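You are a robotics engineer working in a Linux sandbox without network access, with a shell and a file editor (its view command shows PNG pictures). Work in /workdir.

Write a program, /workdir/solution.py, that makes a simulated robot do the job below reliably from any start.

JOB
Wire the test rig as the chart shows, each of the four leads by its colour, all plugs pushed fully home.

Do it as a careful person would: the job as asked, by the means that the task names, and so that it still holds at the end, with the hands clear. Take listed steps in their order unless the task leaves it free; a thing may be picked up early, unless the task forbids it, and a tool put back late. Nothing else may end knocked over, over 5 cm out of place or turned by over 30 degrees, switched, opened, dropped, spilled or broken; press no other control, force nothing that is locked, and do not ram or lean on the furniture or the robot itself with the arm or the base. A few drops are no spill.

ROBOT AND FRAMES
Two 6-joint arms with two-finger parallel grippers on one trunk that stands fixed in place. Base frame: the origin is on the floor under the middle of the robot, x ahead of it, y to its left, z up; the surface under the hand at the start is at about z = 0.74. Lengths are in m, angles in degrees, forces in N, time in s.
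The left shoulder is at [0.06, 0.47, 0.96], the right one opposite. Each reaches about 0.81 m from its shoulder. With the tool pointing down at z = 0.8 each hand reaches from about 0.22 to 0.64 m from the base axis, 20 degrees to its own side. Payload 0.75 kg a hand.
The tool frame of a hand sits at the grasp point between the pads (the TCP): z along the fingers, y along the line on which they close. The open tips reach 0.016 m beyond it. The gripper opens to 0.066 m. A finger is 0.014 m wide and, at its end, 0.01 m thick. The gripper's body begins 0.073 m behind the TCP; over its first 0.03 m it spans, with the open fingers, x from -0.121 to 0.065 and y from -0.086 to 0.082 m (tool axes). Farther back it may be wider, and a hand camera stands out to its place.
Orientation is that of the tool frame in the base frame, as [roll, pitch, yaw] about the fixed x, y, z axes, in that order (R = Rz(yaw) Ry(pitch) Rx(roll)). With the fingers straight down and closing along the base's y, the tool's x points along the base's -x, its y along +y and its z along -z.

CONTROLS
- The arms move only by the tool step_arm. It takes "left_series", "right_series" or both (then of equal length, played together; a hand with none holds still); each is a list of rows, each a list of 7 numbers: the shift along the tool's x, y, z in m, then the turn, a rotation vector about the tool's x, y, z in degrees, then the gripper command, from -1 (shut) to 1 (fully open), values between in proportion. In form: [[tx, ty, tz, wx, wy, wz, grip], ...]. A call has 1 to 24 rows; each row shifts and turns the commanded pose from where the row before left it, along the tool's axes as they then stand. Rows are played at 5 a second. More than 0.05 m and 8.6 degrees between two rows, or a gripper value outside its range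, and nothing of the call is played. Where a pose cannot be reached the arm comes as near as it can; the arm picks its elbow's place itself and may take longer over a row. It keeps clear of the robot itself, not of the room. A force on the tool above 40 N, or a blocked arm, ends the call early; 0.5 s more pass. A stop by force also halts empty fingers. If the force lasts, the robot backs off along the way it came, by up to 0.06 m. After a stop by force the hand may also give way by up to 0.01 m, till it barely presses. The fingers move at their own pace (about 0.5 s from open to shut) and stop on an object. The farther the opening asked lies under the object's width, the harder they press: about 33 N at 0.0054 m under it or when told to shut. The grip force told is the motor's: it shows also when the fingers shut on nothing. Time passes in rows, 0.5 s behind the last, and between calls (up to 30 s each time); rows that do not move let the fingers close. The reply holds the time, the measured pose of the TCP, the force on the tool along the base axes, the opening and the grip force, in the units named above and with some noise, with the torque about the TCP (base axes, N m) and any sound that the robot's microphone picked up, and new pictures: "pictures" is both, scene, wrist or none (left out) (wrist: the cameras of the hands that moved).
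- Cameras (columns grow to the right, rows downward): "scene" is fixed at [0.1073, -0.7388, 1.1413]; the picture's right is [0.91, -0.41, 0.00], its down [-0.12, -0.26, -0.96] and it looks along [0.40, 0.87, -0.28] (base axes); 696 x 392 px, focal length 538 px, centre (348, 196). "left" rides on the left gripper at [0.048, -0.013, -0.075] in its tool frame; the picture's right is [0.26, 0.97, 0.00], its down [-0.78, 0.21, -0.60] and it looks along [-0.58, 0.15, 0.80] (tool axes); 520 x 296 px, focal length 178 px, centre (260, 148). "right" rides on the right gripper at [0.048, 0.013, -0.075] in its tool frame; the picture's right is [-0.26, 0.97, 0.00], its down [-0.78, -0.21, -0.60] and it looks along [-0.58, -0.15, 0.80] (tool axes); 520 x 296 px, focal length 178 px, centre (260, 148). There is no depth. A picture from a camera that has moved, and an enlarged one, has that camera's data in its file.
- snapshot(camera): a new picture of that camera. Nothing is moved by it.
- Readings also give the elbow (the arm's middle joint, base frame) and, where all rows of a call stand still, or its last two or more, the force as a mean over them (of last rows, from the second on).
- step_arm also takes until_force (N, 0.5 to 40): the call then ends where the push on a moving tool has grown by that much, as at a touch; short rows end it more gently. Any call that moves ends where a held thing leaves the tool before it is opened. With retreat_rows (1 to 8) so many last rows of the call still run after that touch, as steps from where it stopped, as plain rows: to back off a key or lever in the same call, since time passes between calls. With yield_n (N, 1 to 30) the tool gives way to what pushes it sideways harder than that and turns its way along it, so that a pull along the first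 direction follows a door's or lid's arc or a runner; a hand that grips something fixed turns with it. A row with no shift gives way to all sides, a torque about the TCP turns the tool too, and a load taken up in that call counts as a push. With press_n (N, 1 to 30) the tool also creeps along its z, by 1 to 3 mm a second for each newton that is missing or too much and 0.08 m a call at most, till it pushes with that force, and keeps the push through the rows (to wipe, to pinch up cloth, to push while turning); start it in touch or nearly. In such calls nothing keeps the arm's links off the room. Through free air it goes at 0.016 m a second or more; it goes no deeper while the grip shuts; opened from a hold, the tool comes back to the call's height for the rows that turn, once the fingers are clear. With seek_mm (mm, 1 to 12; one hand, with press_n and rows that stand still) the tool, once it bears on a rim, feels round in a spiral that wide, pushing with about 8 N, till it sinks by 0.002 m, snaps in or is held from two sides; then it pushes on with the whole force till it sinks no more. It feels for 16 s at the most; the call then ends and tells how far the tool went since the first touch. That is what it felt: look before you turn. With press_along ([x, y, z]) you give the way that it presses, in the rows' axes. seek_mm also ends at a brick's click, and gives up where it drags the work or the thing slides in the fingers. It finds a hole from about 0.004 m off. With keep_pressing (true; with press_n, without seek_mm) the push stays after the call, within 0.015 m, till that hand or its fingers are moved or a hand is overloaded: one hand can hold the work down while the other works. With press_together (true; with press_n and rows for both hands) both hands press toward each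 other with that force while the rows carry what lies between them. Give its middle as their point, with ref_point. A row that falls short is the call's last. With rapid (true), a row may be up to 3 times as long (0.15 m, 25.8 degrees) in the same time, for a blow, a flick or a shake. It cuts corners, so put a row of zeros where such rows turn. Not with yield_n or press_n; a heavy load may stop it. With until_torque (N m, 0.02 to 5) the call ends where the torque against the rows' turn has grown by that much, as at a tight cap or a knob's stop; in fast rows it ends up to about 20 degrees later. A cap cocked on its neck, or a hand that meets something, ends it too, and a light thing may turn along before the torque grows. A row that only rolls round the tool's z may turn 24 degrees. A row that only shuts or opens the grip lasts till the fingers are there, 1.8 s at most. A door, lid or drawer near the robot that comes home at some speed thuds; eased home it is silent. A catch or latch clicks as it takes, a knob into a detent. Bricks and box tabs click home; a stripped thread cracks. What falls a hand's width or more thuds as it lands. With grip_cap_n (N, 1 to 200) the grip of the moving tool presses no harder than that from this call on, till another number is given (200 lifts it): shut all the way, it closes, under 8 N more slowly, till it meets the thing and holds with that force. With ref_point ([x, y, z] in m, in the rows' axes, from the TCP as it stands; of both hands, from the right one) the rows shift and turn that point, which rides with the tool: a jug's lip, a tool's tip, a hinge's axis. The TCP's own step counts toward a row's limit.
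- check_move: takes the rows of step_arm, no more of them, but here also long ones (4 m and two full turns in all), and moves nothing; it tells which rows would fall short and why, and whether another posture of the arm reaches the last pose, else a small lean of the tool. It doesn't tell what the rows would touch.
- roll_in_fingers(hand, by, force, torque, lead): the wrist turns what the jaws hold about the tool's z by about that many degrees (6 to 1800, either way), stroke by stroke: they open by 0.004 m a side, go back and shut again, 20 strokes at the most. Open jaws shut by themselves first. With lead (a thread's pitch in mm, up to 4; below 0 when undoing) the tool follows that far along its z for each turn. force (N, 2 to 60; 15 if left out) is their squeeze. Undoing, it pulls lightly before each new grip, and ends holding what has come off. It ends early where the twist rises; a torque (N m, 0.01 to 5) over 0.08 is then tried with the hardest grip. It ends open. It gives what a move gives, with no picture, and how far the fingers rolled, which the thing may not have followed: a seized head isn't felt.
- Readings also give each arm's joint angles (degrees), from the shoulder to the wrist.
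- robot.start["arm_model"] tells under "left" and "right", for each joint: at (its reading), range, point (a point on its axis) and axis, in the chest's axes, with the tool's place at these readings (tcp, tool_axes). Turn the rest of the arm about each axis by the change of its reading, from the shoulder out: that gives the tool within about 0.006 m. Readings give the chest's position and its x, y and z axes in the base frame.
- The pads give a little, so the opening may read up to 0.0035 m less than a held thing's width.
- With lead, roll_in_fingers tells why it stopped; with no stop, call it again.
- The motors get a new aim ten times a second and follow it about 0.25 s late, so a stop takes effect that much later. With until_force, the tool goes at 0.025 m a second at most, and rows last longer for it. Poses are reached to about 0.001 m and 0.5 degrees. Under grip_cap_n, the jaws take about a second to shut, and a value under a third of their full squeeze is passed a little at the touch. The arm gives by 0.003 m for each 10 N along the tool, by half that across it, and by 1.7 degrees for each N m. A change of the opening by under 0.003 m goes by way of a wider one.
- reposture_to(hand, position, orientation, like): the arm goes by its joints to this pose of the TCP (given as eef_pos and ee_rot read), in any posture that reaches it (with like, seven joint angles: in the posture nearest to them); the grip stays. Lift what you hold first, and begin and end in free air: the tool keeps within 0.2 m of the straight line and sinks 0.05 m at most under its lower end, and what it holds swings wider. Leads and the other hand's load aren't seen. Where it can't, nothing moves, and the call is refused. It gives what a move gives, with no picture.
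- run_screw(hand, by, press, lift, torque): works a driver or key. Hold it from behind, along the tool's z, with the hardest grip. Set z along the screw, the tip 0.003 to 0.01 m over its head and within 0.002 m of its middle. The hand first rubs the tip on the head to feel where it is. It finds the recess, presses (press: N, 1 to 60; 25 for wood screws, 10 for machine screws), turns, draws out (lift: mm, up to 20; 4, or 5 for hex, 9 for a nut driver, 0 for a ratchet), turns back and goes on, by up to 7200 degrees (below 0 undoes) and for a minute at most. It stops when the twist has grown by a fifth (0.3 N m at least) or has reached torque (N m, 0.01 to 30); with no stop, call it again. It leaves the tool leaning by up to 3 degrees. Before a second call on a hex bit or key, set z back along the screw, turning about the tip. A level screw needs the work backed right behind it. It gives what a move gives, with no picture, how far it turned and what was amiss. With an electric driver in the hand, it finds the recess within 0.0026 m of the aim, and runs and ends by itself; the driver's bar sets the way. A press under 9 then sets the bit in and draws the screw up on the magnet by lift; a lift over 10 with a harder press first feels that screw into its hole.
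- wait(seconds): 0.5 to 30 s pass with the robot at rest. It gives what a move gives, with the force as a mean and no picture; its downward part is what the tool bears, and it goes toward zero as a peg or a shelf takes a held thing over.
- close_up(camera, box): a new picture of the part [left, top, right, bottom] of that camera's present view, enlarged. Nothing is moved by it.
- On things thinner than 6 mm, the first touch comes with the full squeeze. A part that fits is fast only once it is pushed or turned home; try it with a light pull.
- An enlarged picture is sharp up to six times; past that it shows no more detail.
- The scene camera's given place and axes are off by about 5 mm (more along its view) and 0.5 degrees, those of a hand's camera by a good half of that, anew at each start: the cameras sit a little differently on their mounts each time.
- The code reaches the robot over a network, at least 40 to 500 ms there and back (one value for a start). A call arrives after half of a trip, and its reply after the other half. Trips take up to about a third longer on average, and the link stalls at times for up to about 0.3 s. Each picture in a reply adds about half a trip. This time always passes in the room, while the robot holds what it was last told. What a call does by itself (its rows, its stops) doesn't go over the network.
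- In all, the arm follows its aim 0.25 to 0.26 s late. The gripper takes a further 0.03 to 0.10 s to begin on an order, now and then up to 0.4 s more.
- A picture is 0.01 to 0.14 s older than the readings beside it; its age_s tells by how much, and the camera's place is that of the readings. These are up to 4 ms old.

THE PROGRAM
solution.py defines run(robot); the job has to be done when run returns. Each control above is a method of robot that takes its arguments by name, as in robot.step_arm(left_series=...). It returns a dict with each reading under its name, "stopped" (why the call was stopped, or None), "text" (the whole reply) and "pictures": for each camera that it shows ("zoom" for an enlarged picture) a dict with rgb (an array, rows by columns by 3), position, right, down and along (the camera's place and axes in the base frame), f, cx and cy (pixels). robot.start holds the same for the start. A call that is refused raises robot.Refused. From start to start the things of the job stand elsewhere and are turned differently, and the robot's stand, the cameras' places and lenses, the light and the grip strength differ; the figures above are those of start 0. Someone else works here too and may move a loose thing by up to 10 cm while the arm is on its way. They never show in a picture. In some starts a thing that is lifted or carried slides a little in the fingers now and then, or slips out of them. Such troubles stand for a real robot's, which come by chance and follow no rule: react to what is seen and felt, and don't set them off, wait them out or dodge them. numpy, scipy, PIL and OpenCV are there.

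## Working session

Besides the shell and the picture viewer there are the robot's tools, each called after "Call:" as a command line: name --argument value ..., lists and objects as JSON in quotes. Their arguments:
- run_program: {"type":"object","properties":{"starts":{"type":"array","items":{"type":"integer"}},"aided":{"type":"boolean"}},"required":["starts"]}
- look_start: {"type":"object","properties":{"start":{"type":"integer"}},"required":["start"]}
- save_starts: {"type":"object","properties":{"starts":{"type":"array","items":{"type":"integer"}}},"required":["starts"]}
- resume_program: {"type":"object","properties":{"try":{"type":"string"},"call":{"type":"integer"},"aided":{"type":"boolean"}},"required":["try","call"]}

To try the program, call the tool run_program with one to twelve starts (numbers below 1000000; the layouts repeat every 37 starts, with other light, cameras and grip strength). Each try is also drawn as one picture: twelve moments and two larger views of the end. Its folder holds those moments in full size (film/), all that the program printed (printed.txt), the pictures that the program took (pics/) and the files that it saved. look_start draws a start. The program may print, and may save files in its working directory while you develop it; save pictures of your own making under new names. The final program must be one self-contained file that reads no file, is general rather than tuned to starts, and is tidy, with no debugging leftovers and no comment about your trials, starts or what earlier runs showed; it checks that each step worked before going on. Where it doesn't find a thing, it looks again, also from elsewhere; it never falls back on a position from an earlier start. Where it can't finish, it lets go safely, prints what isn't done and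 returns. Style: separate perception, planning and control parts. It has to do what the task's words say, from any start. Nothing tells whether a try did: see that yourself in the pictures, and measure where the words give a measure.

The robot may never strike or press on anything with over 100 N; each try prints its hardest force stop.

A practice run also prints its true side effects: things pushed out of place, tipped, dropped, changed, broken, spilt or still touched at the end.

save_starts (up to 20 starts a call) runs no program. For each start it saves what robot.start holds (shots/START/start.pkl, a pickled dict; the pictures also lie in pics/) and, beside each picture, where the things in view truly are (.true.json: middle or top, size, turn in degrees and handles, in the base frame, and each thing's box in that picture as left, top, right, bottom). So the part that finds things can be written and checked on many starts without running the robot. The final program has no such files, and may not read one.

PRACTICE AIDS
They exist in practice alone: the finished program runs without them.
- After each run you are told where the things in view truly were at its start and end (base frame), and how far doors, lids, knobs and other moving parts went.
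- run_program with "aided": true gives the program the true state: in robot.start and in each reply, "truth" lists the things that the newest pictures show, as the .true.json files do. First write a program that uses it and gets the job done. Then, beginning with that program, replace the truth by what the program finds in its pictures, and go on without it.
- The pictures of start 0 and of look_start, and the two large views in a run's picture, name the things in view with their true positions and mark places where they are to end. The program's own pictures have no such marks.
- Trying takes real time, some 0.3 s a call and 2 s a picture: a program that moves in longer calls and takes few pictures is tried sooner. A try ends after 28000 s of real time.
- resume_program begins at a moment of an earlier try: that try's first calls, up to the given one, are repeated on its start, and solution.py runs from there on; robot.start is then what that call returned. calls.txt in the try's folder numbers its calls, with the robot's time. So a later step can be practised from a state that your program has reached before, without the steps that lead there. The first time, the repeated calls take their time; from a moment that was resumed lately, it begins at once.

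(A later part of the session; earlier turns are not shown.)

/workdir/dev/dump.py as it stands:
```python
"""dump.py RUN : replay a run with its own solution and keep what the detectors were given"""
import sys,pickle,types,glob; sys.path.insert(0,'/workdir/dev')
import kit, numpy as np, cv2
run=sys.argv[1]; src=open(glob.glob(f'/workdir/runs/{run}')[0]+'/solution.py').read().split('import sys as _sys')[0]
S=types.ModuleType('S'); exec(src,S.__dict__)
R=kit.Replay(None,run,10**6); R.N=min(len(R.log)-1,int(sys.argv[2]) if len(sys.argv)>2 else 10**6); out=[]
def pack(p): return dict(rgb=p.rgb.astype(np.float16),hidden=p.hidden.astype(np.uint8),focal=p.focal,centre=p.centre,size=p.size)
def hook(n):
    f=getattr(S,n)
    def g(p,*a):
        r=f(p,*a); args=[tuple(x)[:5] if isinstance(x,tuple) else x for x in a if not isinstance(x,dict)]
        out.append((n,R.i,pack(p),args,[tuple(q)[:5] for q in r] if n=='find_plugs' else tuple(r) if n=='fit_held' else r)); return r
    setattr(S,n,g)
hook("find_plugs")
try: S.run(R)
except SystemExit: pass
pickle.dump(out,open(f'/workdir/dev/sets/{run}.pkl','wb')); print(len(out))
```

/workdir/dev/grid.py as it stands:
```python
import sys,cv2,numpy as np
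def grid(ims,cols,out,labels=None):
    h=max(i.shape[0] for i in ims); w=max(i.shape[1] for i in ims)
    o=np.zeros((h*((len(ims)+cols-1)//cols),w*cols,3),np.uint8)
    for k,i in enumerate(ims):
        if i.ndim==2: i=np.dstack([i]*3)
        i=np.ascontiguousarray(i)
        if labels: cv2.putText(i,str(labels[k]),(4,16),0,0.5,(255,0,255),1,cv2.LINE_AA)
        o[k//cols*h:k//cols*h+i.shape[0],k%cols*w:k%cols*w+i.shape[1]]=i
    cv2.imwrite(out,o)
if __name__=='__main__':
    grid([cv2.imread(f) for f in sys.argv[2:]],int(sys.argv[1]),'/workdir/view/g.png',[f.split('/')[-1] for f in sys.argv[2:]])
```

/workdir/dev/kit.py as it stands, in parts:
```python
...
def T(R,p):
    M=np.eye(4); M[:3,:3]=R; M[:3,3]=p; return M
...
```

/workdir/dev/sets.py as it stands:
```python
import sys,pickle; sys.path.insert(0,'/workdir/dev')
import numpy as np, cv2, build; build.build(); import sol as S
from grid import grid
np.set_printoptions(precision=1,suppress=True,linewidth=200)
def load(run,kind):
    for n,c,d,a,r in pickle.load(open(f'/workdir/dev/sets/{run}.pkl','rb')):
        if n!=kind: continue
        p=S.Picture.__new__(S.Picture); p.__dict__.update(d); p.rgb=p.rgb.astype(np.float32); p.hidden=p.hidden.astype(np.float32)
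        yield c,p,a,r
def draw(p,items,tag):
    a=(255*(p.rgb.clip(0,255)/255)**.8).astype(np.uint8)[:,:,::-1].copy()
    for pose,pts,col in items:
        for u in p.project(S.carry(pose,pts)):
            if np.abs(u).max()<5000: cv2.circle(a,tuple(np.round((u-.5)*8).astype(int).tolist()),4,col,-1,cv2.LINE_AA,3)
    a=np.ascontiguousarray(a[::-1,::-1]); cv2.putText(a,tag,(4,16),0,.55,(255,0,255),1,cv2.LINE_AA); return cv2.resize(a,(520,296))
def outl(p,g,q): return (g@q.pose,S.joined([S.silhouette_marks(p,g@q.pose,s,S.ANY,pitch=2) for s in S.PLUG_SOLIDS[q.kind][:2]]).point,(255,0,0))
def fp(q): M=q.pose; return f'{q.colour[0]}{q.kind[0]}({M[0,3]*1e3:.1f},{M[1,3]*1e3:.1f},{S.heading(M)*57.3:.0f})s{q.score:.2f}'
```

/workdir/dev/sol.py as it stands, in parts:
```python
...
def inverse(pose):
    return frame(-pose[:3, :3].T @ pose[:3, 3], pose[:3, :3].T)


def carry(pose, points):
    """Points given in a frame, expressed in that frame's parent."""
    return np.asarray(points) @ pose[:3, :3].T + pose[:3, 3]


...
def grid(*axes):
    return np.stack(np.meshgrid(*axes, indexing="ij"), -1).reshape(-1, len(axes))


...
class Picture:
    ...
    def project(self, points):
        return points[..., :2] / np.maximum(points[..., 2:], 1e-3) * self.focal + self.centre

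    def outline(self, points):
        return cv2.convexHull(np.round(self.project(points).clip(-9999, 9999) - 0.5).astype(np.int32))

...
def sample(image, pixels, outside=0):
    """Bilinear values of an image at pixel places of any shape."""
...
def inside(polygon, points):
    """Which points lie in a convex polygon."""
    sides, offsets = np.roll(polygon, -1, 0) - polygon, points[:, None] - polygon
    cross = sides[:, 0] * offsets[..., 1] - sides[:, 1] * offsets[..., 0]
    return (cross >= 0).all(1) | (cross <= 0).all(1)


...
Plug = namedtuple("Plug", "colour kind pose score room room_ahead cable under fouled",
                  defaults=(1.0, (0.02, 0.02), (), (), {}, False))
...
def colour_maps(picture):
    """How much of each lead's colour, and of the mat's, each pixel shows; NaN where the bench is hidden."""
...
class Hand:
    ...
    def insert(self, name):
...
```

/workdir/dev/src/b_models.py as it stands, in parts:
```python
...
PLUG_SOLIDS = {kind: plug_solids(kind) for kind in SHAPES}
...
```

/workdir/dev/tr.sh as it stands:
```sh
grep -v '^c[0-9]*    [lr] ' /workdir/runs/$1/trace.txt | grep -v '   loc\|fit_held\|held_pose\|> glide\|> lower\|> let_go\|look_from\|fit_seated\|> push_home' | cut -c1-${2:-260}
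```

Call:
run_program --starts '[222,223,225,226,227,228,229,230,232,233,235,236]'

```text
start 222: the program ran to its end; ended at 485 s after 410 calls; force stops 0; side effects: none; picture: runs/036_start222/film.png
truly, at the start (base frame, m): red test lead middle [0.322, 0.224, 0.743]; red banana plug middle [0.403, 0.304, 0.745], turned -62.0 degrees; red banana plug middle [0.433, 0.247, 0.745], turned -62.0 degrees; black test lead middle [0.28, 0.035, 0.743]; black banana plug middle [0.355, 0.121, 0.745], turned -58.0 degrees; black banana plug middle [0.391, 0.067, 0.745], turned -57.0 degrees; white test lead middle [0.229, 0.05, 0.775]; white wide plug middle [0.325, 0.071, 0.744], turned -98.0 degrees; white narrow plug middle [0.323, 0.0, 0.744], turned -101.0 degrees; orange test lead middle [0.269, -0.094, 0.742]; orange wide plug middle [0.381, -0.074, 0.744], turned -91.0 degrees; orange narrow plug middle [0.369, -0.13, 0.743], turned -90.0 degrees; yellow torch module middle [0.45, 0.44, 0.751], turned -90.0 degrees; black contact bar middle [0.385, 0.44, 0.751], turned -90.0 degrees; blue charge display middle [0.45, 0.5, 0.75], turned -90.0 degrees; green charger board middle [0.385, 0.51, 0.755], turned -90.0 degrees
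truly, at the end (base frame, m): red test lead middle [0.338, 0.164, 0.762]; red banana plug middle [0.444, 0.225, 0.78], turned -90.0 degrees; red banana plug middle [0.444, 0.104, 0.78], turned -90.0 degrees; black test lead middle [0.339, 0.124, 0.761]; black banana plug middle [0.444, 0.185, 0.78], turned -90.0 degrees; black banana plug middle [0.444, 0.064, 0.78], turned -90.0 degrees; white test lead middle [0.34, -0.025, 0.761]; white wide plug middle [0.443, 0.02, 0.78], turned -90.0 degrees; white narrow plug middle [0.442, -0.066, 0.78], turned -90.0 degrees; orange test lead middle [0.34, -0.161, 0.762]; orange wide plug middle [0.443, -0.106, 0.78], turned -90.0 degrees; orange narrow plug middle [0.442, -0.215, 0.78], turned -90.0 degrees; small mid-frame middle [0.371, -0.436, 0.754], turned -90.0 degrees; pocketed screen frame middle [0.371, -0.528, 0.754], turned -90.0 degrees; yellow-banded battery middle [0.517, -0.436, 0.753], turned -90.0 degrees; blue back cover middle [0.521, -0.528, 0.755], turned -90.0 degrees
All eight plugs are home.

start 223: the program ran to its end; ended at 664 s after 488 calls; force stops 0; side effects: none; picture: runs/036_start223/film.png
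truly, at the start (base frame, m): red test lead middle [0.291, 0.057, 0.743]; red banana plug middle [0.371, 0.138, 0.745], turned -61.0 degrees; red banana plug middle [0.402, 0.082, 0.745], turned -61.0 degrees; black test lead middle [0.327, -0.039, 0.744]; black banana plug middle [0.429, 0.014, 0.745], turned -79.0 degrees; black banana plug middle [0.44, -0.049, 0.745], turned -79.0 degrees; white test lead middle [0.275, -0.101, 0.743]; white wide plug middle [0.383, -0.103, 0.745], turned -107.0 degrees; white narrow plug middle [0.371, -0.156, 0.743], turned -104.0 degrees; orange test lead middle [0.327, -0.314, 0.742]; orange wide plug middle [0.397, -0.228, 0.744], turned -56.0 degrees; orange narrow plug middle [0.432, -0.281, 0.743], turned -56.0 degrees; small mid-frame middle [0.421, -0.486, 0.754], turned -90.0 degrees; yellow-banded battery middle [0.567, -0.486, 0.753], turned -90.0 degrees; black contact bar middle [0.435, 0.39, 0.751], turned -90.0 degrees; pocketed screen frame middle [0.421, -0.578, 0.754], turned -90.0 degrees
truly, at the end (base frame, m): red test lead middle [0.389, 0.115, 0.761]; red banana plug middle [0.494, 0.175, 0.78], turned -90.0 degrees; red banana plug middle [0.494, 0.054, 0.78], turned -90.0 degrees; black test lead middle [0.389, 0.07, 0.762]; black banana plug middle [0.494, 0.135, 0.78], turned -90.0 degrees; black banana plug middle [0.494, 0.014, 0.78], turned -89.0 degrees; white test lead middle [0.39, -0.079, 0.762]; white wide plug middle [0.493, -0.03, 0.78], turned -90.0 degrees; white narrow plug middle [0.492, -0.116, 0.78], turned -90.0 degrees; orange test lead middle [0.39, -0.211, 0.762]; orange wide plug middle [0.492, -0.156, 0.78], turned -90.0 degrees; orange narrow plug middle [0.492, -0.265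, 0.78], turned -90.0 degrees; small mid-frame middle [0.421, -0.486, 0.754], turned -90.0 degrees; pocketed screen frame middle [0.421, -0.578, 0.754], turned -90.0 degrees; yellow-banded battery middle [0.567, -0.486, 0.753], turned -90.0 degrees; blue back cover middle [0.571, -0.578, 0.755], turned -90.0 degrees
DC SUPPLY USB: the plug is not in the fingers
All eight plugs are home.

start 225: the program ran to its end; ended at 876 s after 555 calls; force stops 0; side effects: none; picture: runs/036_start225/film.png
truly, at the start (base frame, m): red test lead middle [0.377, 0.41, 0.743]; red banana plug middle [0.491, 0.397, 0.745], turned -113.0 degrees; red banana plug middle [0.466, 0.338, 0.745], turned -113.0 degrees; black test lead middle [0.302, 0.231, 0.743]; black banana plug middle [0.416, 0.22, 0.745], turned -112.0 degrees; black banana plug middle [0.393, 0.16, 0.745], turned -112.0 degrees; white test lead middle [0.317, 0.075, 0.742]; white wide plug middle [0.428, 0.081, 0.744], turned -104.0 degrees; white narrow plug middle [0.412, 0.019, 0.743], turned -104.0 degrees; orange test lead middle [0.322, -0.077, 0.742]; orange wide plug middle [0.432, -0.062, 0.744], turned -99.0 degrees; orange narrow plug middle [0.422, -0.125, 0.743], turned -99.0 degrees; black contact bar middle [0.435, 0.54, 0.751], turned -90.0 degrees; yellow torch module middle [0.5, 0.54, 0.751], turned -90.0 degrees; green charger board middle [0.435, 0.61, 0.755], turned -90.0 degrees; blue charge display middle [0.5, 0.6, 0.75], turned -90.0 degrees
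truly, at the end (base frame, m): red test lead middle [0.389, 0.264, 0.762]; red banana plug middle [0.494, 0.325, 0.78], turned -90.0 degrees; red banana plug middle [0.494, 0.204, 0.78], turned -90.0 degrees; black test lead middle [0.389, 0.224, 0.761]; black banana plug middle [0.494, 0.285, 0.78], turned -90.0 degrees; black banana plug middle [0.494, 0.164, 0.78], turned -90.0 degrees; white test lead middle [0.389, 0.075, 0.762]; white wide plug middle [0.493, 0.12, 0.78], turned -90.0 degrees; white narrow plug middle [0.492, 0.034, 0.78], turned -90.0 degrees; orange test lead middle [0.39, -0.061, 0.762]; orange wide plug middle [0.493, -0.006, 0.78], turned -90.0 degrees; orange narrow plug middle [0.492, -0.115, 0.78], turned -90.0 degrees; pocketed screen frame middle [0.421, -0.428, 0.754], turned -90.0 degrees; small mid-frame middle [0.421, -0.336, 0.754], turned -90.0 degrees; blue back cover middle [0.571, -0.428, 0.755], turned -90.0 degrees; yellow-banded battery middle [0.567, -0.336, 0.753], turned -90.0 degrees
BOOT JIG +: the plug is not where it was seen
All eight plugs are home.

start 226: the program ran to its end; ended at 460 s after 426 calls; force stops 0; side effects: none; picture: runs/036_start226/film.png
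truly, at the start (base frame, m): red test lead middle [0.325, 0.238, 0.743]; red banana plug middle [0.439, 0.247, 0.745], turned -102.0 degrees; red banana plug middle [0.425, 0.184, 0.745], turned -102.0 degrees; black test lead middle [0.304, 0.009, 0.743]; black banana plug middle [0.413, 0.041, 0.745], turned -90.0 degrees; black banana plug middle [0.414, -0.023, 0.745], turned -90.0 degrees; white test lead middle [0.326, -0.032, 0.742]; white wide plug middle [0.429, 0.008, 0.744], turned -85.0 degrees; white narrow plug middle [0.434, -0.055, 0.743], turned -85.0 degrees; orange test lead middle [0.292, -0.165, 0.742]; orange wide plug middle [0.398, -0.134, 0.744], turned -91.0 degrees; orange narrow plug middle [0.397, -0.198, 0.743], turned -91.0 degrees; black contact bar middle [0.435, 0.49, 0.751], turned -90.0 degrees
truly, at the end (base frame, m): red test lead middle [0.389, 0.214, 0.761]; red banana plug middle [0.494, 0.275, 0.78], turned -90.0 degrees; red banana plug middle [0.494, 0.154, 0.78], turned -90.0 degrees; black test lead middle [0.389, 0.175, 0.762]; black banana plug middle [0.494, 0.235, 0.78], turned -90.0 degrees; black banana plug middle [0.494, 0.114, 0.78], turned -90.0 degrees; white test lead middle [0.389, 0.028, 0.762]; white wide plug middle [0.493, 0.07, 0.78], turned -90.0 degrees; white narrow plug middle [0.492, -0.016, 0.78], turned -90.0 degrees; orange test lead middle [0.39, -0.109, 0.762]; orange wide plug middle [0.493, -0.056, 0.78], turned -90.0 degrees; orange narrow plug middle [0.492, -0.165, 0.78], turned -90.0 degrees; small mid-frame middle [0.421, -0.386, 0.754], turned -90.0 degrees; pocketed screen frame middle [0.421, -0.478, 0.754], turned -90.0 degrees; yellow-banded battery middle [0.567, -0.386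, 0.753], turned -90.0 degrees; blue back cover middle [0.571, -0.478, 0.755], turned -90.0 degrees
All eight plugs are home.

start 227: the program ran to its end; ended at 440 s after 385 calls; force stops 0; side effects: none; picture: runs/036_start227/film.png
truly, at the start (base frame, m): red test lead middle [0.305, 0.268, 0.743]; red banana plug middle [0.393, 0.341, 0.745], turned -67.0 degrees; red banana plug middle [0.418, 0.282, 0.745], turned -67.0 degrees; black test lead middle [0.253, 0.234, 0.743]; black banana plug middle [0.366, 0.22, 0.745], turned -114.0 degrees; black banana plug middle [0.341, 0.16, 0.745], turned -114.0 degrees; white test lead middle [0.319, 0.034, 0.742]; white wide plug middle [0.412, 0.094, 0.744], turned -74.0 degrees; white narrow plug middle [0.429, 0.033, 0.743], turned -74.0 degrees; orange test lead middle [0.271, -0.076, 0.742]; orange wide plug middle [0.364, -0.015, 0.744], turned -73.0 degrees; orange narrow plug middle [0.382, -0.076, 0.743], turned -73.0 degrees; black contact bar middle [0.385, 0.59, 0.751], turned -90.0 degrees; small mid-frame middle [0.371, -0.286, 0.754], turned -90.0 degrees; yellow torch module middle [0.45, 0.59, 0.751], turned -90.0 degrees; green charger board middle [0.385, 0.66, 0.755], turned -90.0 degrees
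truly, at the end (base frame, m): red test lead middle [0.339, 0.315, 0.762]; red banana plug middle [0.444, 0.375, 0.78], turned -90.0 degrees; red banana plug middle [0.444, 0.254, 0.78], turned -90.0 degrees; black test lead middle [0.339, 0.275, 0.761]; black banana plug middle [0.444, 0.335, 0.78], turned -90.0 degrees; black banana plug middle [0.444, 0.214, 0.78], turned -90.0 degrees; white test lead middle [0.339, 0.129, 0.759]; white wide plug middle [0.442, 0.17, 0.779], turned -90.0 degrees; white narrow plug middle [0.442, 0.084, 0.779], turned -90.0 degrees; orange test lead middle [0.34, -0.011, 0.761]; orange wide plug middle [0.443, 0.044, 0.78], turned -90.0 degrees; orange narrow plug middle [0.442, -0.065, 0.78], turned -90.0 degrees; pocketed screen frame middle [0.371, -0.378, 0.754], turned -90.0 degrees; small mid-frame middle [0.371, -0.286, 0.754], turned -90.0 degrees; blue back cover middle [0.521, -0.378, 0.755], turned -90.0 degrees; yellow-banded battery middle [0.517, -0.286, 0.753], turned -90.0 degrees
All eight plugs are home.

start 228: the program ran to its end; ended at 606 s after 446 calls; force stops 0; side effects: none; picture: runs/036_start228/film.png
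truly, at the start (base frame, m): red test lead middle [0.335, 0.269, 0.743]; red banana plug middle [0.449, 0.272, 0.745], turned -105.0 degrees; red banana plug middle [0.432, 0.21, 0.745], turned -105.0 degrees; black test lead middle [0.281, 0.091, 0.743]; black banana plug middle [0.387, 0.133, 0.745], turned -85.0 degrees; black banana plug middle [0.393, 0.07, 0.745], turned -85.0 degrees; white test lead middle [0.352, 0.023, 0.742]; white wide plug middle [0.468, 0.011, 0.744], turned -128.0 degrees; white narrow plug middle [0.428, -0.039, 0.743], turned -128.0 degrees; orange test lead middle [0.344, -0.089, 0.742]; orange wide plug middle [0.452, -0.111, 0.744], turned -118.0 degrees; orange narrow plug middle [0.422, -0.168, 0.743], turned -118.0 degrees; black contact bar middle [0.435, 0.49, 0.751], turned -90.0 degrees; yellow torch module middle [0.5, 0.49, 0.751], turned -90.0 degrees; wiring chart middle [0.756, 0.095, 0.873], turned -85.0 degrees; green charger board middle [0.435, 0.56, 0.755], turned -90.0 degrees
truly, at the end (base frame, m): red test lead middle [0.389, 0.216, 0.761]; red banana plug middle [0.494, 0.275, 0.78], turned -90.0 degrees; red banana plug middle [0.494, 0.154, 0.78], turned -90.0 degrees; black test lead middle [0.389, 0.174, 0.762]; black banana plug middle [0.494, 0.235, 0.78], turned -90.0 degrees; black banana plug middle [0.494, 0.114, 0.78], turned -90.0 degrees; white test lead middle [0.395, 0.0, 0.762]; white wide plug middle [0.493, 0.07, 0.78], turned -90.0 degrees; white narrow plug middle [0.492, -0.016, 0.78], turned -90.0 degrees; orange test lead middle [0.39, -0.111, 0.762]; orange wide plug middle [0.493, -0.055, 0.78], turned -90.0 degrees; orange narrow plug middle [0.492, -0.165, 0.78], turned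 -90.0 degrees; small mid-frame middle [0.421, -0.386, 0.754], turned -90.0 degrees; pocketed screen frame middle [0.421, -0.478, 0.754], turned -90.0 degrees; black contact bar middle [0.435, 0.49, 0.751], turned -90.0 degrees; green charger board middle [0.435, 0.56, 0.755], turned -90.0 degrees
All eight plugs are home.

start 229: the program ran to its end; ended at 531 s after 426 calls; force stops 0; side effects: none; picture: runs/036_start229/film.png
truly, at the start (base frame, m): red test lead middle [0.367, 0.419, 0.743]; red banana plug middle [0.48, 0.403, 0.745], turned -114.0 degrees; red banana plug middle [0.454, 0.345, 0.745], turned -114.0 degrees; black test lead middle [0.352, 0.256, 0.743]; black banana plug middle [0.466, 0.271, 0.745], turned -99.0 degrees; black banana plug middle [0.456, 0.208, 0.745], turned -99.0 degrees; white test lead middle [0.375, -0.012, 0.745]; white wide plug middle [0.471, 0.041, 0.744], turned -78.0 degrees; white narrow plug middle [0.484, -0.021, 0.743], turned -78.0 degrees; orange test lead middle [0.254, 0.042, 0.742]; orange wide plug middle [0.365, 0.03, 0.744], turned -113.0 degrees; orange narrow plug middle [0.34, -0.029, 0.743], turned -113.0 degrees; black contact bar middle [0.435, 0.54, 0.751], turned -90.0 degrees; small mid-frame middle [0.421, -0.336, 0.754], turned -90.0 degrees; yellow torch module middle [0.5, 0.54, 0.751], turned -90.0 degrees; green charger board middle [0.435, 0.61, 0.755], turned -90.0 degrees
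truly, at the end (base frame, m): red test lead middle [0.389, 0.263, 0.762]; red banana plug middle [0.494, 0.325, 0.78], turned -90.0 degrees; red banana plug middle [0.495, 0.204, 0.78], turned -90.0 degrees; black test lead middle [0.389, 0.224, 0.761]; black banana plug middle [0.494, 0.285, 0.78], turned -90.0 degrees; black banana plug middle [0.494, 0.164, 0.78], turned -90.0 degrees; white test lead middle [0.396, 0.049, 0.768]; white wide plug middle [0.493, 0.12, 0.78], turned -90.0 degrees; white narrow plug middle [0.492, 0.034, 0.78], turned -90.0 degrees; orange test lead middle [0.39, -0.057, 0.762]; orange wide plug middle [0.493, -0.006, 0.78], turned -90.0 degrees; orange narrow plug middle [0.492, -0.115, 0.78], turned -90.0 degrees; pocketed screen frame middle [0.421, -0.428, 0.754], turned -90.0 degrees; small mid-frame middle [0.421, -0.336, 0.754], turned -90.0 degrees; black contact bar middle [0.435, 0.54, 0.751], turned -90.0 degrees; yellow torch module middle [0.5, 0.54, 0.751], turned -90.0 degrees
METER OUT: the fingers came down on something
All eight plugs are home.

start 230: the program ran to its end; ended at 428 s after 388 calls; force stops 0; side effects: none; picture: runs/036_start230/film.png
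truly, at the start (base frame, m): red test lead middle [0.302, 0.278, 0.743]; red banana plug middle [0.416, 0.28, 0.745], turned -106.0 degrees; red banana plug middle [0.399, 0.218, 0.745], turned -106.0 degrees; black test lead middle [0.261, 0.083, 0.743]; black banana plug middle [0.369, 0.123, 0.745], turned -86.0 degrees; black banana plug middle [0.373, 0.059, 0.745], turned -86.0 degrees; white test lead middle [0.259, -0.084, 0.742]; white wide plug middle [0.363, -0.044, 0.744], turned -86.0 degrees; white narrow plug middle [0.367, -0.108, 0.743], turned -86.0 degrees; orange test lead middle [0.289, -0.174, 0.742]; orange wide plug middle [0.398, -0.156, 0.744], turned -98.0 degrees; orange narrow plug middle [0.389, -0.219, 0.743], turned -98.0 degrees; small mid-frame middle [0.371, -0.436, 0.754], turned -90.0 degrees; black contact bar middle [0.385, 0.44, 0.751], turned -90.0 degrees; yellow torch module middle [0.45, 0.44, 0.751], turned -90.0 degrees; yellow-banded battery middle [0.517, -0.436, 0.753], turned -90.0 degrees
truly, at the end (base frame, m): red test lead middle [0.339, 0.163, 0.762]; red banana plug middle [0.444, 0.225, 0.78], turned -90.0 degrees; red banana plug middle [0.444, 0.104, 0.78], turned -90.0 degrees; black test lead middle [0.339, 0.124, 0.761]; black banana plug middle [0.444, 0.185, 0.78], turned -90.0 degrees; black banana plug middle [0.444, 0.064, 0.78], turned -90.0 degrees; white test lead middle [0.339, -0.022, 0.761]; white wide plug middle [0.443, 0.02, 0.78], turned -90.0 degrees; white narrow plug middle [0.442, -0.066, 0.78], turned -90.0 degrees; orange test lead middle [0.34, -0.161, 0.762]; orange wide plug middle [0.443, -0.106, 0.78], turned -90.0 degrees; orange narrow plug middle [0.442, -0.215,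 0.78], turned -90.0 degrees; small mid-frame middle [0.371, -0.436, 0.754], turned -90.0 degrees; pocketed screen frame middle [0.371, -0.528, 0.754], turned -90.0 degrees; yellow-banded battery middle [0.517, -0.436, 0.753], turned -90.0 degrees; blue back cover middle [0.521, -0.528, 0.755], turned -90.0 degrees
All eight plugs are home.

start 232: the program ran to its end; ended at 582 s after 525 calls; force stops 0; side effects: none; picture: runs/036_start232/film.png
truly, at the start (base frame, m): red test lead middle [0.359, 0.328, 0.743]; red banana plug middle [0.467, 0.29, 0.745], turned -126.0 degrees; red banana plug middle [0.429, 0.238, 0.745], turned -126.0 degrees; black test lead middle [0.286, 0.155, 0.743]; black banana plug middle [0.396, 0.185, 0.745], turned -91.0 degrees; black banana plug middle [0.395, 0.121, 0.745], turned -91.0 degrees; white test lead middle [0.285, 0.026, 0.742]; white wide plug middle [0.395, 0.04, 0.744], turned -100.0 degrees; white narrow plug middle [0.383, -0.023, 0.743], turned -100.0 degrees; orange test lead middle [0.358, -0.163, 0.742]; orange wide plug middle [0.464, -0.129, 0.744], turned -89.0 degrees; orange narrow plug middle [0.464, -0.193, 0.743], turned -89.0 degrees; black contact bar middle [0.435, 0.54, 0.751], turned -90.0 degrees; small mid-frame middle [0.421, -0.336, 0.754], turned -90.0 degrees; green charger board middle [0.435, 0.61, 0.755], turned -90.0 degrees; yellow-banded battery middle [0.567, -0.336, 0.753], turned -90.0 degrees
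truly, at the end (base frame, m): red test lead middle [0.389, 0.262, 0.761]; red banana plug middle [0.494, 0.325, 0.78], turned -90.0 degrees; red banana plug middle [0.494, 0.204, 0.78], turned -90.0 degrees; black test lead middle [0.389, 0.226, 0.762]; black banana plug middle [0.494, 0.285, 0.78], turned -90.0 degrees; black banana plug middle [0.494, 0.164, 0.78], turned -90.0 degrees; white test lead middle [0.389, 0.078, 0.762]; white wide plug middle [0.492, 0.12, 0.78], turned -90.0 degrees; white narrow plug middle [0.492, 0.034, 0.78], turned -90.0 degrees; orange test lead middle [0.39, -0.059, 0.761]; orange wide plug middle [0.493, -0.006, 0.78], turned -90.0 degrees; orange narrow plug middle [0.492, -0.115, 0.779], turned -90.0 degrees; pocketed screen frame middle [0.421, -0.428, 0.754], turned -90.0 degrees; small mid-frame middle [0.421, -0.336, 0.754], turned -90.0 degrees; blue back cover middle [0.571, -0.428, 0.755], turned -90.0 degrees; yellow-banded battery middle [0.567, -0.336, 0.753], turned -90.0 degrees
BOOT JIG +: the fingers came down on something
BOOT JIG +: the fingers came down on something
All eight plugs are home.

start 233: the program ran to its end; ended at 557 s after 460 calls; force stops 0; side effects: none; picture: runs/036_start233/film.png
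truly, at the start (base frame, m): red test lead middle [0.291, 0.24, 0.743]; red banana plug middle [0.403, 0.264, 0.745], turned -94.0 degrees; red banana plug middle [0.398, 0.2, 0.745], turned -94.0 degrees; black test lead middle [0.331, 0.09, 0.743]; black banana plug middle [0.435, 0.136, 0.745], turned -82.0 degrees; black banana plug middle [0.444, 0.072, 0.745], turned -82.0 degrees; white test lead middle [0.352, 0.011, 0.745]; white wide plug middle [0.462, 0.01, 0.744], turned -108.0 degrees; white narrow plug middle [0.442, -0.051, 0.743], turned -108.0 degrees; orange test lead middle [0.219, -0.031, 0.742]; orange wide plug middle [0.328, -0.011, 0.744], turned -96.0 degrees; orange narrow plug middle [0.321, -0.074, 0.743], turned -96.0 degrees; small mid-frame middle [0.421, -0.386, 0.754], turned -90.0 degrees
truly, at the end (base frame, m): red test lead middle [0.389, 0.215, 0.761]; red banana plug middle [0.494, 0.275, 0.78], turned -90.0 degrees; red banana plug middle [0.494, 0.154, 0.78], turned -90.0 degrees; black test lead middle [0.389, 0.174, 0.762]; black banana plug middle [0.494, 0.235, 0.78], turned -90.0 degrees; black banana plug middle [0.494, 0.114, 0.78], turned -90.0 degrees; white test lead middle [0.394, 0.003, 0.765]; white wide plug middle [0.493, 0.07, 0.78], turned -90.0 degrees; white narrow plug middle [0.492, -0.016, 0.78], turned -90.0 degrees; orange test lead middle [0.39, -0.101, 0.762]; orange wide plug middle [0.493, -0.056, 0.78], turned -90.0 degrees; orange narrow plug middle [0.492, -0.165, 0.78], turned -90.0 degrees; small mid-frame middle [0.421, -0.386, 0.754], turned -90.0 degrees; pocketed screen frame middle [0.421, -0.478, 0.754], turned -90.0 degrees; black contact bar middle [0.435, 0.49, 0.751], turned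 -90.0 degrees; green charger board middle [0.435, 0.56, 0.755], turned -90.0 degrees
All eight plugs are home.

start 235: the program ran to its end; ended at 688 s after 465 calls; force stops 0; side effects: none; picture: runs/036_start235/film.png
truly, at the start (base frame, m): red test lead middle [0.246, 0.189, 0.743]; red banana plug middle [0.359, 0.203, 0.745], turned -99.0 degrees; red banana plug middle [0.349, 0.14, 0.745], turned -99.0 degrees; black test lead middle [0.234, -0.008, 0.743]; black banana plug middle [0.319, 0.068, 0.745], turned -64.0 degrees; black banana plug middle [0.347, 0.01, 0.745], turned -64.0 degrees; white test lead middle [0.226, -0.093, 0.742]; white wide plug middle [0.325, -0.042, 0.744], turned -80.0 degrees; white narrow plug middle [0.336, -0.105, 0.743], turned -80.0 degrees; orange test lead middle [0.321, -0.218, 0.742]; orange wide plug middle [0.432, -0.218, 0.744], turned -107.0 degrees; orange narrow plug middle [0.413, -0.279, 0.743], turned -107.0 degrees; black contact bar middle [0.385, 0.44, 0.751], turned -90.0 degrees
truly, at the end (base frame, m): red test lead middle [0.339, 0.165, 0.761]; red banana plug middle [0.444, 0.225, 0.78], turned -90.0 degrees; red banana plug middle [0.444, 0.104, 0.78], turned -90.0 degrees; black test lead middle [0.339, 0.125, 0.763]; black banana plug middle [0.444, 0.185, 0.78], turned -90.0 degrees; black banana plug middle [0.444, 0.064, 0.78], turned -90.0 degrees; white test lead middle [0.339, -0.022, 0.762]; white wide plug middle [0.443, 0.02, 0.78], turned -90.0 degrees; white narrow plug middle [0.442, -0.066, 0.78], turned -90.0 degrees; orange test lead middle [0.34, -0.159, 0.762]; orange wide plug middle [0.443, -0.106, 0.78], turned -90.0 degrees; orange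 narrow plug middle [0.442, -0.215, 0.78], turned -90.0 degrees; small mid-frame middle [0.371, -0.436, 0.754], turned -90.0 degrees; pocketed screen frame middle [0.371, -0.528, 0.754], turned -90.0 degrees; yellow-banded battery middle [0.517, -0.436, 0.753], turned -90.0 degrees; blue back cover middle [0.521, -0.528, 0.755], turned -90.0 degrees
DC SUPPLY +: the fingers came down on something
All eight plugs are home.

start 236: the program ran to its end; ended at 578 s after 466 calls; force stops 0; side effects: none; picture: runs/036_start236/film.png
truly, at the start (base frame, m): red test lead middle [0.366, 0.368, 0.743]; red banana plug middle [0.48, 0.357, 0.745], turned -112.0 degrees; red banana plug middle [0.455, 0.298, 0.745], turned -112.0 degrees; black test lead middle [0.311, 0.22, 0.743]; black banana plug middle [0.425, 0.216, 0.745], turned -108.0 degrees; black banana plug middle [0.405, 0.155, 0.745], turned -108.0 degrees; white test lead middle [0.298, 0.031, 0.742]; white wide plug middle [0.404, 0.064, 0.744], turned -90.0 degrees; white narrow plug middle [0.404, 0.0, 0.743], turned -90.0 degrees; orange test lead middle [0.35, -0.034, 0.742]; orange wide plug middle [0.468, -0.03, 0.744], turned -121.0 degrees; orange narrow plug middle [0.435, -0.084, 0.743], turned -121.0 degrees; black contact bar middle [0.435, 0.54, 0.751], turned -90.0 degrees; yellow torch module middle [0.5, 0.54, 0.751], turned -90.0 degrees; green charger board middle [0.435, 0.61, 0.755], turned -90.0 degrees; blue charge display middle [0.5, 0.6, 0.75], turned -90.0 degrees
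truly, at the end (base frame, m): red test lead middle [0.389, 0.268, 0.761]; red banana plug middle [0.494, 0.325, 0.78], turned -90.0 degrees; red banana plug middle [0.494, 0.204, 0.78], turned -91.0 degrees; black test lead middle [0.389, 0.223, 0.762]; black banana plug middle [0.494, 0.285, 0.78], turned -90.0 degrees; black banana plug middle [0.494, 0.164, 0.78], turned -90.0 degrees; white test lead middle [0.389, 0.079, 0.761]; white wide plug middle [0.493, 0.12, 0.78], turned -90.0 degrees; white narrow plug middle [0.492, 0.034, 0.779], turned -90.0 degrees; orange test lead middle [0.394, -0.083, 0.762]; orange wide plug middle [0.493, -0.006, 0.78], turned -90.0 degrees; orange narrow plug middle [0.492, -0.115, 0.78], turned -90.0 degrees; pocketed screen frame middle [0.421, -0.428, 0.754], turned -90.0 degrees; small mid-frame middle [0.421, -0.336, 0.754], turned -90.0 degrees; black contact bar middle [0.435, 0.54, 0.751], turned -90.0 degrees; green charger board middle [0.435, 0.61, 0.755], turned -90.0 degrees
All eight plugs are home.
```

```bash
cd /workdir; for r in 036_start229 036_start232 036_start235 032_start146; do echo == $r; grep -B12 'pick the fingers came down' runs/$r/trace.txt | grep -v 'plan\|loc' | cut -c1-135 | tail -9; done
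```

```text
== 036_start229
c349 = look_closer -> ow(-127.5,-135.3,4.7 y-23 p-0.4 r0) s0.86 room20/20 FOULED
c349 > pick left ow(-127.5,-135.3,4.7 y-23 p-0.4 r0) s0.86 room20/20 FOULED (-19.0,0.0,12.7 y180 p40.0 r180) [., ., ., ., ., ., ., ., .
c350    l 4 tcp(-142.6,-130.1,37.3 y-23 p-40.0 r-0) lead [-1.4  2.1 -4.6] F [-1.6  3.4  1.8] o23.9 q-72/30  
c350 > lower left (-145.1,-127.9,14.4 y157 p40.0 r180)
c351    l 1 tcp(-145.6,-128.6,32.7 y-23 p-39.8 r0) lead [-5.1  5.7 -8. ] F [ 0.9 -1.8  1.5] o23.9 q-73/30  
c352    l 1 tcp(-144.5,-127.3,28.9 y-23 p-39.6 r0) lead [-3.7  6.7 -8.1] F [ 0.1 -0.1  1.4] o23.9 q-74/30  
c353    l 1 tcp(-144.5,-128.4,26.9 y-22 p-39.8 r-0) lead [-3.3  2.2 -5.9] F [-2.3  5.2  4.5] o23.8 q-74/30  
c354    l 1 tcp(-143.7,-130.4,27.5 y-23 p-40.2 r-0) lead [ -5.3   3.4 -10.8] F [-3.4  6.4  7.5] o24.5 q-74/30  
c354 !! pick the fingers came down on something
== 036_start232
c28    l 1 tcp(-57.9,142.5,82.2 y-37 p-9.8 r-0) lead [-1.9  2.  -3.3] F [-1.  -1.4  2.5] o29.3 q3/35  
c29 = loose_plugs -> [rb(-30.5,123.1,4.8 y-36 p-0.0 r-2) s1.00 room2/20]
c29 = look_closer -> rb(-30.5,123.1,4.8 y-36 p-0.0 r-2) s1.00 room2/20
c29 > pick left rb(-30.5,123.1,4.8 y-36 p-0.0 r-2) s1.00 room2/20 (-19.0,0.0,12.3 y180 p10.0 r180) [., ., ., .]
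c30    l 5 tcp(-29.0,122.7,36.4 y-36 p-9.9 r0) lead [-1.4 -0.2 -2.3] F [-3.9  2.8  2.9] o16.9 q2/31  
c30 > lower left (-31.3,123.7,14.1 y144 p10.0 r180)
c31    l 1 tcp(-28.9,121.2,35.4 y-36 p-10.1 r0) lead [-8.6  4.7 -8.6] F [0.1 0.8 5.7] o17.4 q2/31  
c32    l 1 tcp(-28.8,121.7,34.2 y-37 p-10.5 r0) lead [ -9.7   8.4 -11.3] F [-0.1 -3.2 13.5] o16.9 q2/30  
c32 !! pick the fingers came down on something
== 036_start235
c20    l 5 tcp(-98.7,79.9,38.3 y-9 p-25.0 r1) lead [ 0.6  0.3 -3.5] F [-0.8  2.5  1.9] o16.9 q-47/27  
c20 > lower left (-99.4,80.9,14.6 y172 p25.0 r180)
c21    l 1 tcp(-97.7,80.7,34.6 y-8 p-24.8 r0) lead [-0.8  0.3 -3.7] F [-2.8  2.6  2.2] o16.9 q-47/27  
c22    l 1 tcp(-99.4,79.7,31.2 y-8 p-24.7 r-0) lead [-3.5  6.4 -7.3] F [ 1.2 -0.9  1.7] o16.9 q-47/25  
c23    l 1 tcp(-100.1,83.2,25.3 y-8 p-24.2 r0) lead [-2.8  3.9 -5.2] F [-0.7  0.8  1.2] o16.9 q-48/25  
c24    l 1 tcp(-97.5,79.2,25.9 y-8 p-24.7 r-0) lead [-3.1 -0.6 -3.6] F [-2.   2.4  2.2] o16.9 q-48/25  
c25    l 1 tcp(-98.1,80.9,24.9 y-8 p-24.9 r0) lead [-6.9  5.7 -6.6] F [ 2.3 -1.4  3.2] o17.3 q-49/25  
c26    l 1 tcp(-97.9,80.2,25.1 y-8 p-25.0 r0) lead [ -8.4   4.9 -10.6] F [-0.7  2.8 14.4] o16.6 q-49/25  
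c26 !! pick the fingers came down on something
== 032_start146
c270 = look_closer -> rb(-150.9,81.2,5.0 y-38 p-0.2 r-2) s0.94 room16/20
c270 > pick left rb(-150.9,81.2,5.0 y-38 p-0.2 r-2) s0.94 room16/20 (-19.0,0.0,12.3 y180 p10.0 r180) [., ., ., ., ., ., ., ., ., .]
c271    l 5 tcp(-164.6,91.9,40.0 y-38 p-10.0 r0) lead [ 1.   0.8 -4.8] F [-2.8  1.9  2.3] o17.7 q-1/29  
c271 > lower left (-165.9,92.9,14.3 y142 p10.0 r180)
c272    l 1 tcp(-165.2,93.1,35.7 y-38 p-10.1 r-0) lead [-4.1  4.6 -7.2] F [-0.1 -0.6  2.5] o17.7 q-1/28  
c273    l 1 tcp(-166.8,92.9,31.0 y-38 p-9.9 r-0) lead [-4.5  3.2 -6.4] F [ 0.9 -0.2  1.8] o17.7 q-1/27  
c274    l 1 tcp(-166.2,92.0,28.1 y-38 p-10.2 r-0) lead [-4.6  4.  -7.4] F [-0.7  0.8  5.7] o17.6 q-1/27  
c275    l 1 tcp(-166.1,91.8,27.0 y-38 p-10.5 r-0) lead [ -3.3   6.4 -10.3] F [-3.3  1.9 11.7] o17.6 q-1/26  
c275 !! pick the fingers came down on something
```

```bash
cd /workdir; sh dev/tr.sh 036_start232 170 | sed -n 3,32p | grep -v 'plan_rel\|plan_drag'; echo; sh dev/tr.sh 036_start235 170 | sed -n 6,20p; python - <<'EOF'
import sys,glob,cv2; sys.path.insert(0,'/workdir/dev'); from grid import grid
fs=[]
for r,cs in (('036_start232',(29,37,38,39,40,41,42,43,44)),('036_start235',(18,19,20,30,31,32,33,34,35,36))):
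    fs+=[f for f in sorted(glob.glob(f'/workdir/runs/{r}/ov/*find.jpg')) if int(f.split('/')[-1][:4]) in cs]
print(fs); grid([cv2.resize(cv2.imread(f),(520,296)) for f in fs[:6]],3,'/workdir/view/g.png')
EOF
```

```text
c5 = loose_plugs -> [rb(-30.5,123.2,4.7 y-37 p-0.0 r-0) s0.96 room20/20, rb(-67.3,71.0,4.5 y-35 p0.2 r0) s0.95 room20/20, bb(-98.5,23.1,4.6 y-1 p0.1 r0) s0.93 room20/20, 
c9 = loose_plugs -> [bb(-99.1,-39.3,4.5 y-1 p0.1 r1) s1.00 room20/20, bb(-97.7,25.4,4.6 y-1 p0.1 r0) s1.00 room20/20, ww(-96.4,-123.9,4.0 y-10 p-0.0 r-0) s0.99 room20/20,
c13 = loose_plugs -> [ow(-27.5,-290.5,4.0 y0 p0.2 r-0) s0.99 room20/20, wn(-106.0,-184.3,3.3 y-9 p0.0 r-0) s0.96 room20/20, ww(-96.6,-120.3,3.9 y-11 p0.1 r-0) s0.84 room2
c13 = choose_move -> [rb(-29.4,124.8,4.7 y-37 p-0.1 r1) s0.98 room20/20, BOOT JIG +, False]
c13 = plan -> grasp left lean10 back19 ease10
c16 = loose_plugs -> [rb(-30.4,123.1,4.9 y-36 p-0.1 r-2) s1.00 room2/20]
c16 = look_closer -> rb(-30.4,123.1,4.9 y-36 p-0.1 r-2) s1.00 room2/20
c16 = plan -> grasp left lean10 back19 ease10
c16 > pick left rb(-30.4,123.1,4.9 y-36 p-0.1 r-2) s1.00 room2/20 (-19.0,0.0,12.3 y180 p10.0 r180) [., ., ., .]
c16 = plan_entry -> [0.0180, [0.0200, 0.0200]]
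c19 !! pick the fingers came down on something
c26 = loose_plugs -> [bb(-98.4,23.3,4.5 y-1 p0.2 r0) s0.99 room20/20, rb(-67.3,71.2,4.6 y-36 p0.1 r0) s0.98 room20/20, rb(-30.3,123.4,4.6 y-37 p0.0 r-0) s0.97 room20/20, 
c26 = choose_move -> [rb(-30.3,123.4,4.6 y-37 p0.0 r-0) s0.97 room20/20, BOOT JIG +, False]
c26 = plan -> grasp left lean10 back19 ease10
c29 = loose_plugs -> [rb(-30.5,123.1,4.8 y-36 p-0.0 r-2) s1.00 room2/20]
c29 = look_closer -> rb(-30.5,123.1,4.8 y-36 p-0.0 r-2) s1.00 room2/20
c29 = plan -> grasp left lean10 back19 ease10
c29 > pick left rb(-30.5,123.1,4.8 y-36 p-0.0 r-2) s1.00 room2/20 (-19.0,0.0,12.3 y180 p10.0 r180) [., ., ., .]
c29 = plan_entry -> [0.0180, [0.0200, 0.0200]]
c32 !! pick the fingers came down on something
c39 = loose_plugs -> [bb(-98.4,23.4,4.5 y-1 p0.2 r0) s1.00 room20/20, rb(-67.2,71.3,4.5 y-36 p0.1 r0) s0.99 room20/20, rb(-30.4,123.3,4.6 y-37 p0.0 r-0) s0.96 room20/20, 
c39 = choose_move -> [wn(-106.0,-184.3,3.3 y-9 p0.0 r-0) s0.96 room20/20, METER IN, True]
c39 = plan -> grasp right lean25 back19 ease11 wn(-106.0,-184.3,3.3 y-9 p0.0 r-0) s0.96 room20/20 to (-70.0,-206.0,3.3 y0 p-0.0 r0)
c43 = loose_plugs -> [wn(-106.7,-182.9,3.0 y-12 p0.2 r0) s0.92 room20/20]
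c43 = look_closer -> wn(-106.7,-182.9,3.0 y-12 p0.2 r0) s0.92 room20/20
c43 = plan -> grasp right lean25 back19 ease12 wn(-106.7,-182.9,3.0 y-12 p0.2 r0) s0.92 room20/20 to (-70.0,-206.0,3.3 y0 p-0.0 r0)
c43 > pick right wn(-106.7,-182.9,3.0 y-12 p0.2 r0) s0.92 room20/20 (-19.0,0.0,14.1 y180 p25.0 r180) [., ., ., .]
c43 = plan_entry -> [0.0000, [0.0200, 0.0200]]

c13 = choose_move -> [rb(-94.1,80.5,4.5 y-9 p0.1 r-0) s0.99 room20/20, DC SUPPLY +, False]
c13 = plan -> grasp left lean25 back19 ease10
c19 = loose_plugs -> [rb(-80.6,78.2,4.8 y-8 p0.0 r-1) s0.88 room20/20]
c19 = look_closer -> rb(-80.6,78.2,4.8 y-8 p0.0 r-1) s0.88 room20/20
c19 = plan -> grasp left lean25 back19 ease12
c19 > pick left rb(-80.6,78.2,4.8 y-8 p0.0 r-1) s0.88 room20/20 (-19.0,0.0,12.8 y180 p25.0 r180) [., ., ., .]
c19 = plan_entry -> [0.0000, [0.0200, 0.0200]]
c26 !! pick the fingers came down on something
c33 = loose_plugs -> [bb(-125.2,11.7,4.6 y27 p0.0 r0) s0.99 room20/20, rb(-84.4,142.9,4.6 y-9 p0.1 r0) s0.98 room20/20, rb(-94.7,78.7,4.6 y-9 p0.1 r0) s0.97 room20/20, bb
c33 = choose_move -> [rb(-84.4,142.9,4.6 y-9 p0.1 r0) s0.98 room20/20, BOOT JIG +, False]
c33 = plan -> grasp left lean10 back19 ease10
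c36 = loose_plugs -> [rb(-83.6,140.4,4.9 y-8 p-0.2 r-2) s1.00 room2/20]
c36 = look_closer -> rb(-83.6,140.4,4.9 y-8 p-0.2 r-2) s1.00 room2/20
c36 = plan -> grasp left lean10 back19 ease10
c36 > pick left rb(-83.6,140.4,4.9 y-8 p-0.2 r-2) s1.00 room2/20 (-19.0,0.0,12.3 y180 p10.0 r180) [., ., ., .]
['/workdir/runs/036_start232/ov/0029_016find.jpg', '/workdir/runs/036_start232/ov/0039_019find.jpg', '/workdir/runs/036_start232/ov/0043_021find.jpg', '/workdir/runs/036_start235/ov/0019_013find.jpg', '/workdir/runs/036_start235/ov/0033_016find.jpg', '/workdir/runs/036_start235/ov/0036_019find.jpg']
```

View /workdir/view/g.png

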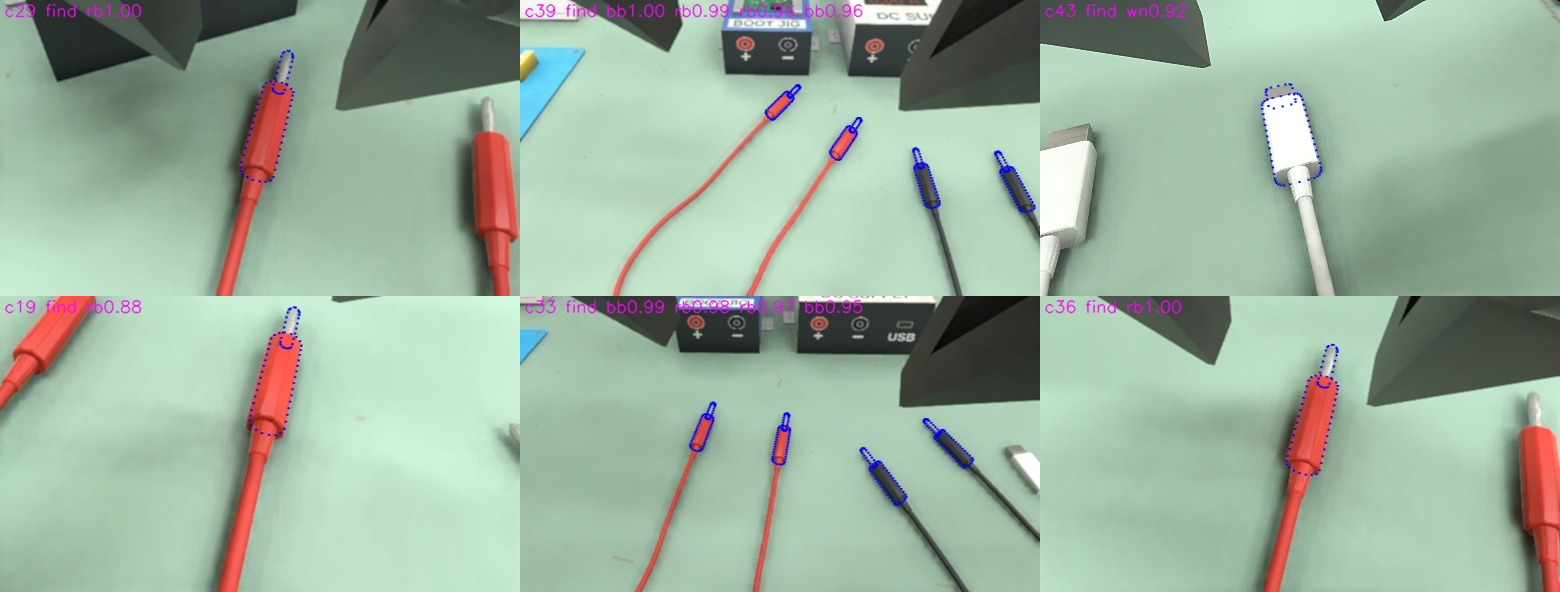

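```bash
cd /workdir; grep -n '^c\([0-9]\|1[0-9]\|2[7-9]\|3[0-6]\) ' runs/036_start235/trace.txt | grep 'loc\|mount' | cut -c1-220; cd dev; python dump.py 036_start232 45; python dump.py 036_start235 40; cat > t22.py <<'EOF'
from sets import *
for run,cs in (('036_start232',(16,29)),('036_start235',(36,))):
  for c,p,a,r in load(run,'find_plugs'):
    if c in cs:
        cam=a[0]; maps=S.colour_maps(p); q=S.Plug(*r[0]); pose=S.inverse(cam)@q.pose
        w=np.arange(0,0.009,0.001); al=np.arange(-23,-7,3)*1e-3
        px=p.project(S.carry(pose,S.grid(al,0.00465+w,[0])))
        body=p.outline(S.carry(pose,S.PLUG_SOLIDS[q.kind][0]*(1,1.3,1.3)))[:,0]
        print(c,fp(q)); print((S.sample(maps['black'],px)*10).round().reshape(len(al),-1)[::2]); print(S.inside(body,px).reshape(len(al),-1)[2]*1); print(S.sample(p.rgb,px).reshape(len(al),-1,3)[2].T.round())
EOF
python t22.py
```

```text
1:c0 mount left True [ 47.5 -10.8 -75.1]
2:c0 mount right True [ 51.   16.8 -77.6]
7:c3    loc 0.69 209 f178 [-8.2  3.5  6.4 -0.8  1.5  1.4]
8:c4    loc 0.96 296 f357 [-6.8  4.6  7.6 -0.4  1.7  0.9]
14:c7    loc 0.71 347 f178 [ 5.4  3.7  5.4 -0.6  1.2 -0.4]
15:c8    loc 0.99 511 f357 [ 5.1  3.6  2.2 -0.6  0.7 -0.4]
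22:c12    loc 0.81 155 f178 [-6.8 -4.1  3.3  2.4  3.  -4.6]
30:c16    loc 0.51 44 f178 [-1.6 -0.3 -0.  -0.  -0.1 -0.7]
31:c17    loc 0.42 41 f357 [-2.7 -0.1 -0.3 -0.2  0.1 -0.8]
32:c17    loc 0.51 44 f178 [-1.5 -0.3  0.  -0.  -0.1 -0.7]
33:c18    loc 0.42 41 f357 [-2.7 -0.1 -0.3 -0.1  0.1 -0.8]
55:c31    loc 0.63 276 f178 [ 0.3  0.2  0.8 -0.1  0.5 -0.1]
56:c32    loc 0.99 438 f357 [ 0.5  0.4  0.7  0.1  0.4 -0.4]
63:c35    loc 0.23 37 f178 [-0.5 -0.2  0.2 -0.   0.1 -0. ]
64:c35    loc 0.99 162 f178 [-3.2  0.2 -3.   0.6  1.2  0.1]
BOOT JIG +: the fingers came down on something
BOOT JIG +: the fingers came down on something
8
DC SUPPLY +: the fingers came down on something
6
16 rb(-30.4,123.1,-36)s1.00
[[ 0.  8.  9.  2.  0.  0.  0.  0.  0.]
 [ 0.  7. 10.  3.  0.  0.  0.  0.  0.]
 [ 0.  9. 10.  4.  0.  0.  0.  0.  0.]]
[1 1 0 0 0 0 0 0 0]
[[120.  42.  34.  56.  77.  90.  98. 103. 106.]
 [ 39.  28.  41.  69.  95. 112. 121. 128. 132.]
 [ 30.  20.  33.  56.  78.  95. 103. 108. 111.]]
29 rb(-30.5,123.1,-36)s1.00
[[ 0.  9.  9.  3.  0.  0.  0.  0.  0.]
 [ 0.  9. 10.  4.  0.  0.  0.  0.  0.]
 [ 0.  9. 10.  5.  0.  0.  0.  0.  0.]]
[1 1 0 0 0 0 0 0 0]
[[126.  41.  37.  57.  81.  96. 102. 106. 109.]
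 [ 42.  30.  44.  69.  99. 119. 129. 132. 135.]
 [ 34.  22.  35.  57.  82. 101. 109. 111. 114.]]
36 rb(-83.6,140.4,-8)s1.00
[[ 0.  7. 10.  5.  0.  0.  0.  0.  0.]
 [ 0.  8. 10.  5.  0.  0.  0.  0.  0.]
 [ 0.  7.  4.  0.  0.  0.  0.  0.  0.]]
[1 1 0 0 0 0 0 0 0]
[[138.  51.  43.  69.  95. 110. 115. 120. 127.]
 [ 49.  33.  48.  81. 112. 131. 138. 146. 155.]
 [ 39.  22.  35.  66.  93. 110. 116. 122. 128.]]
```

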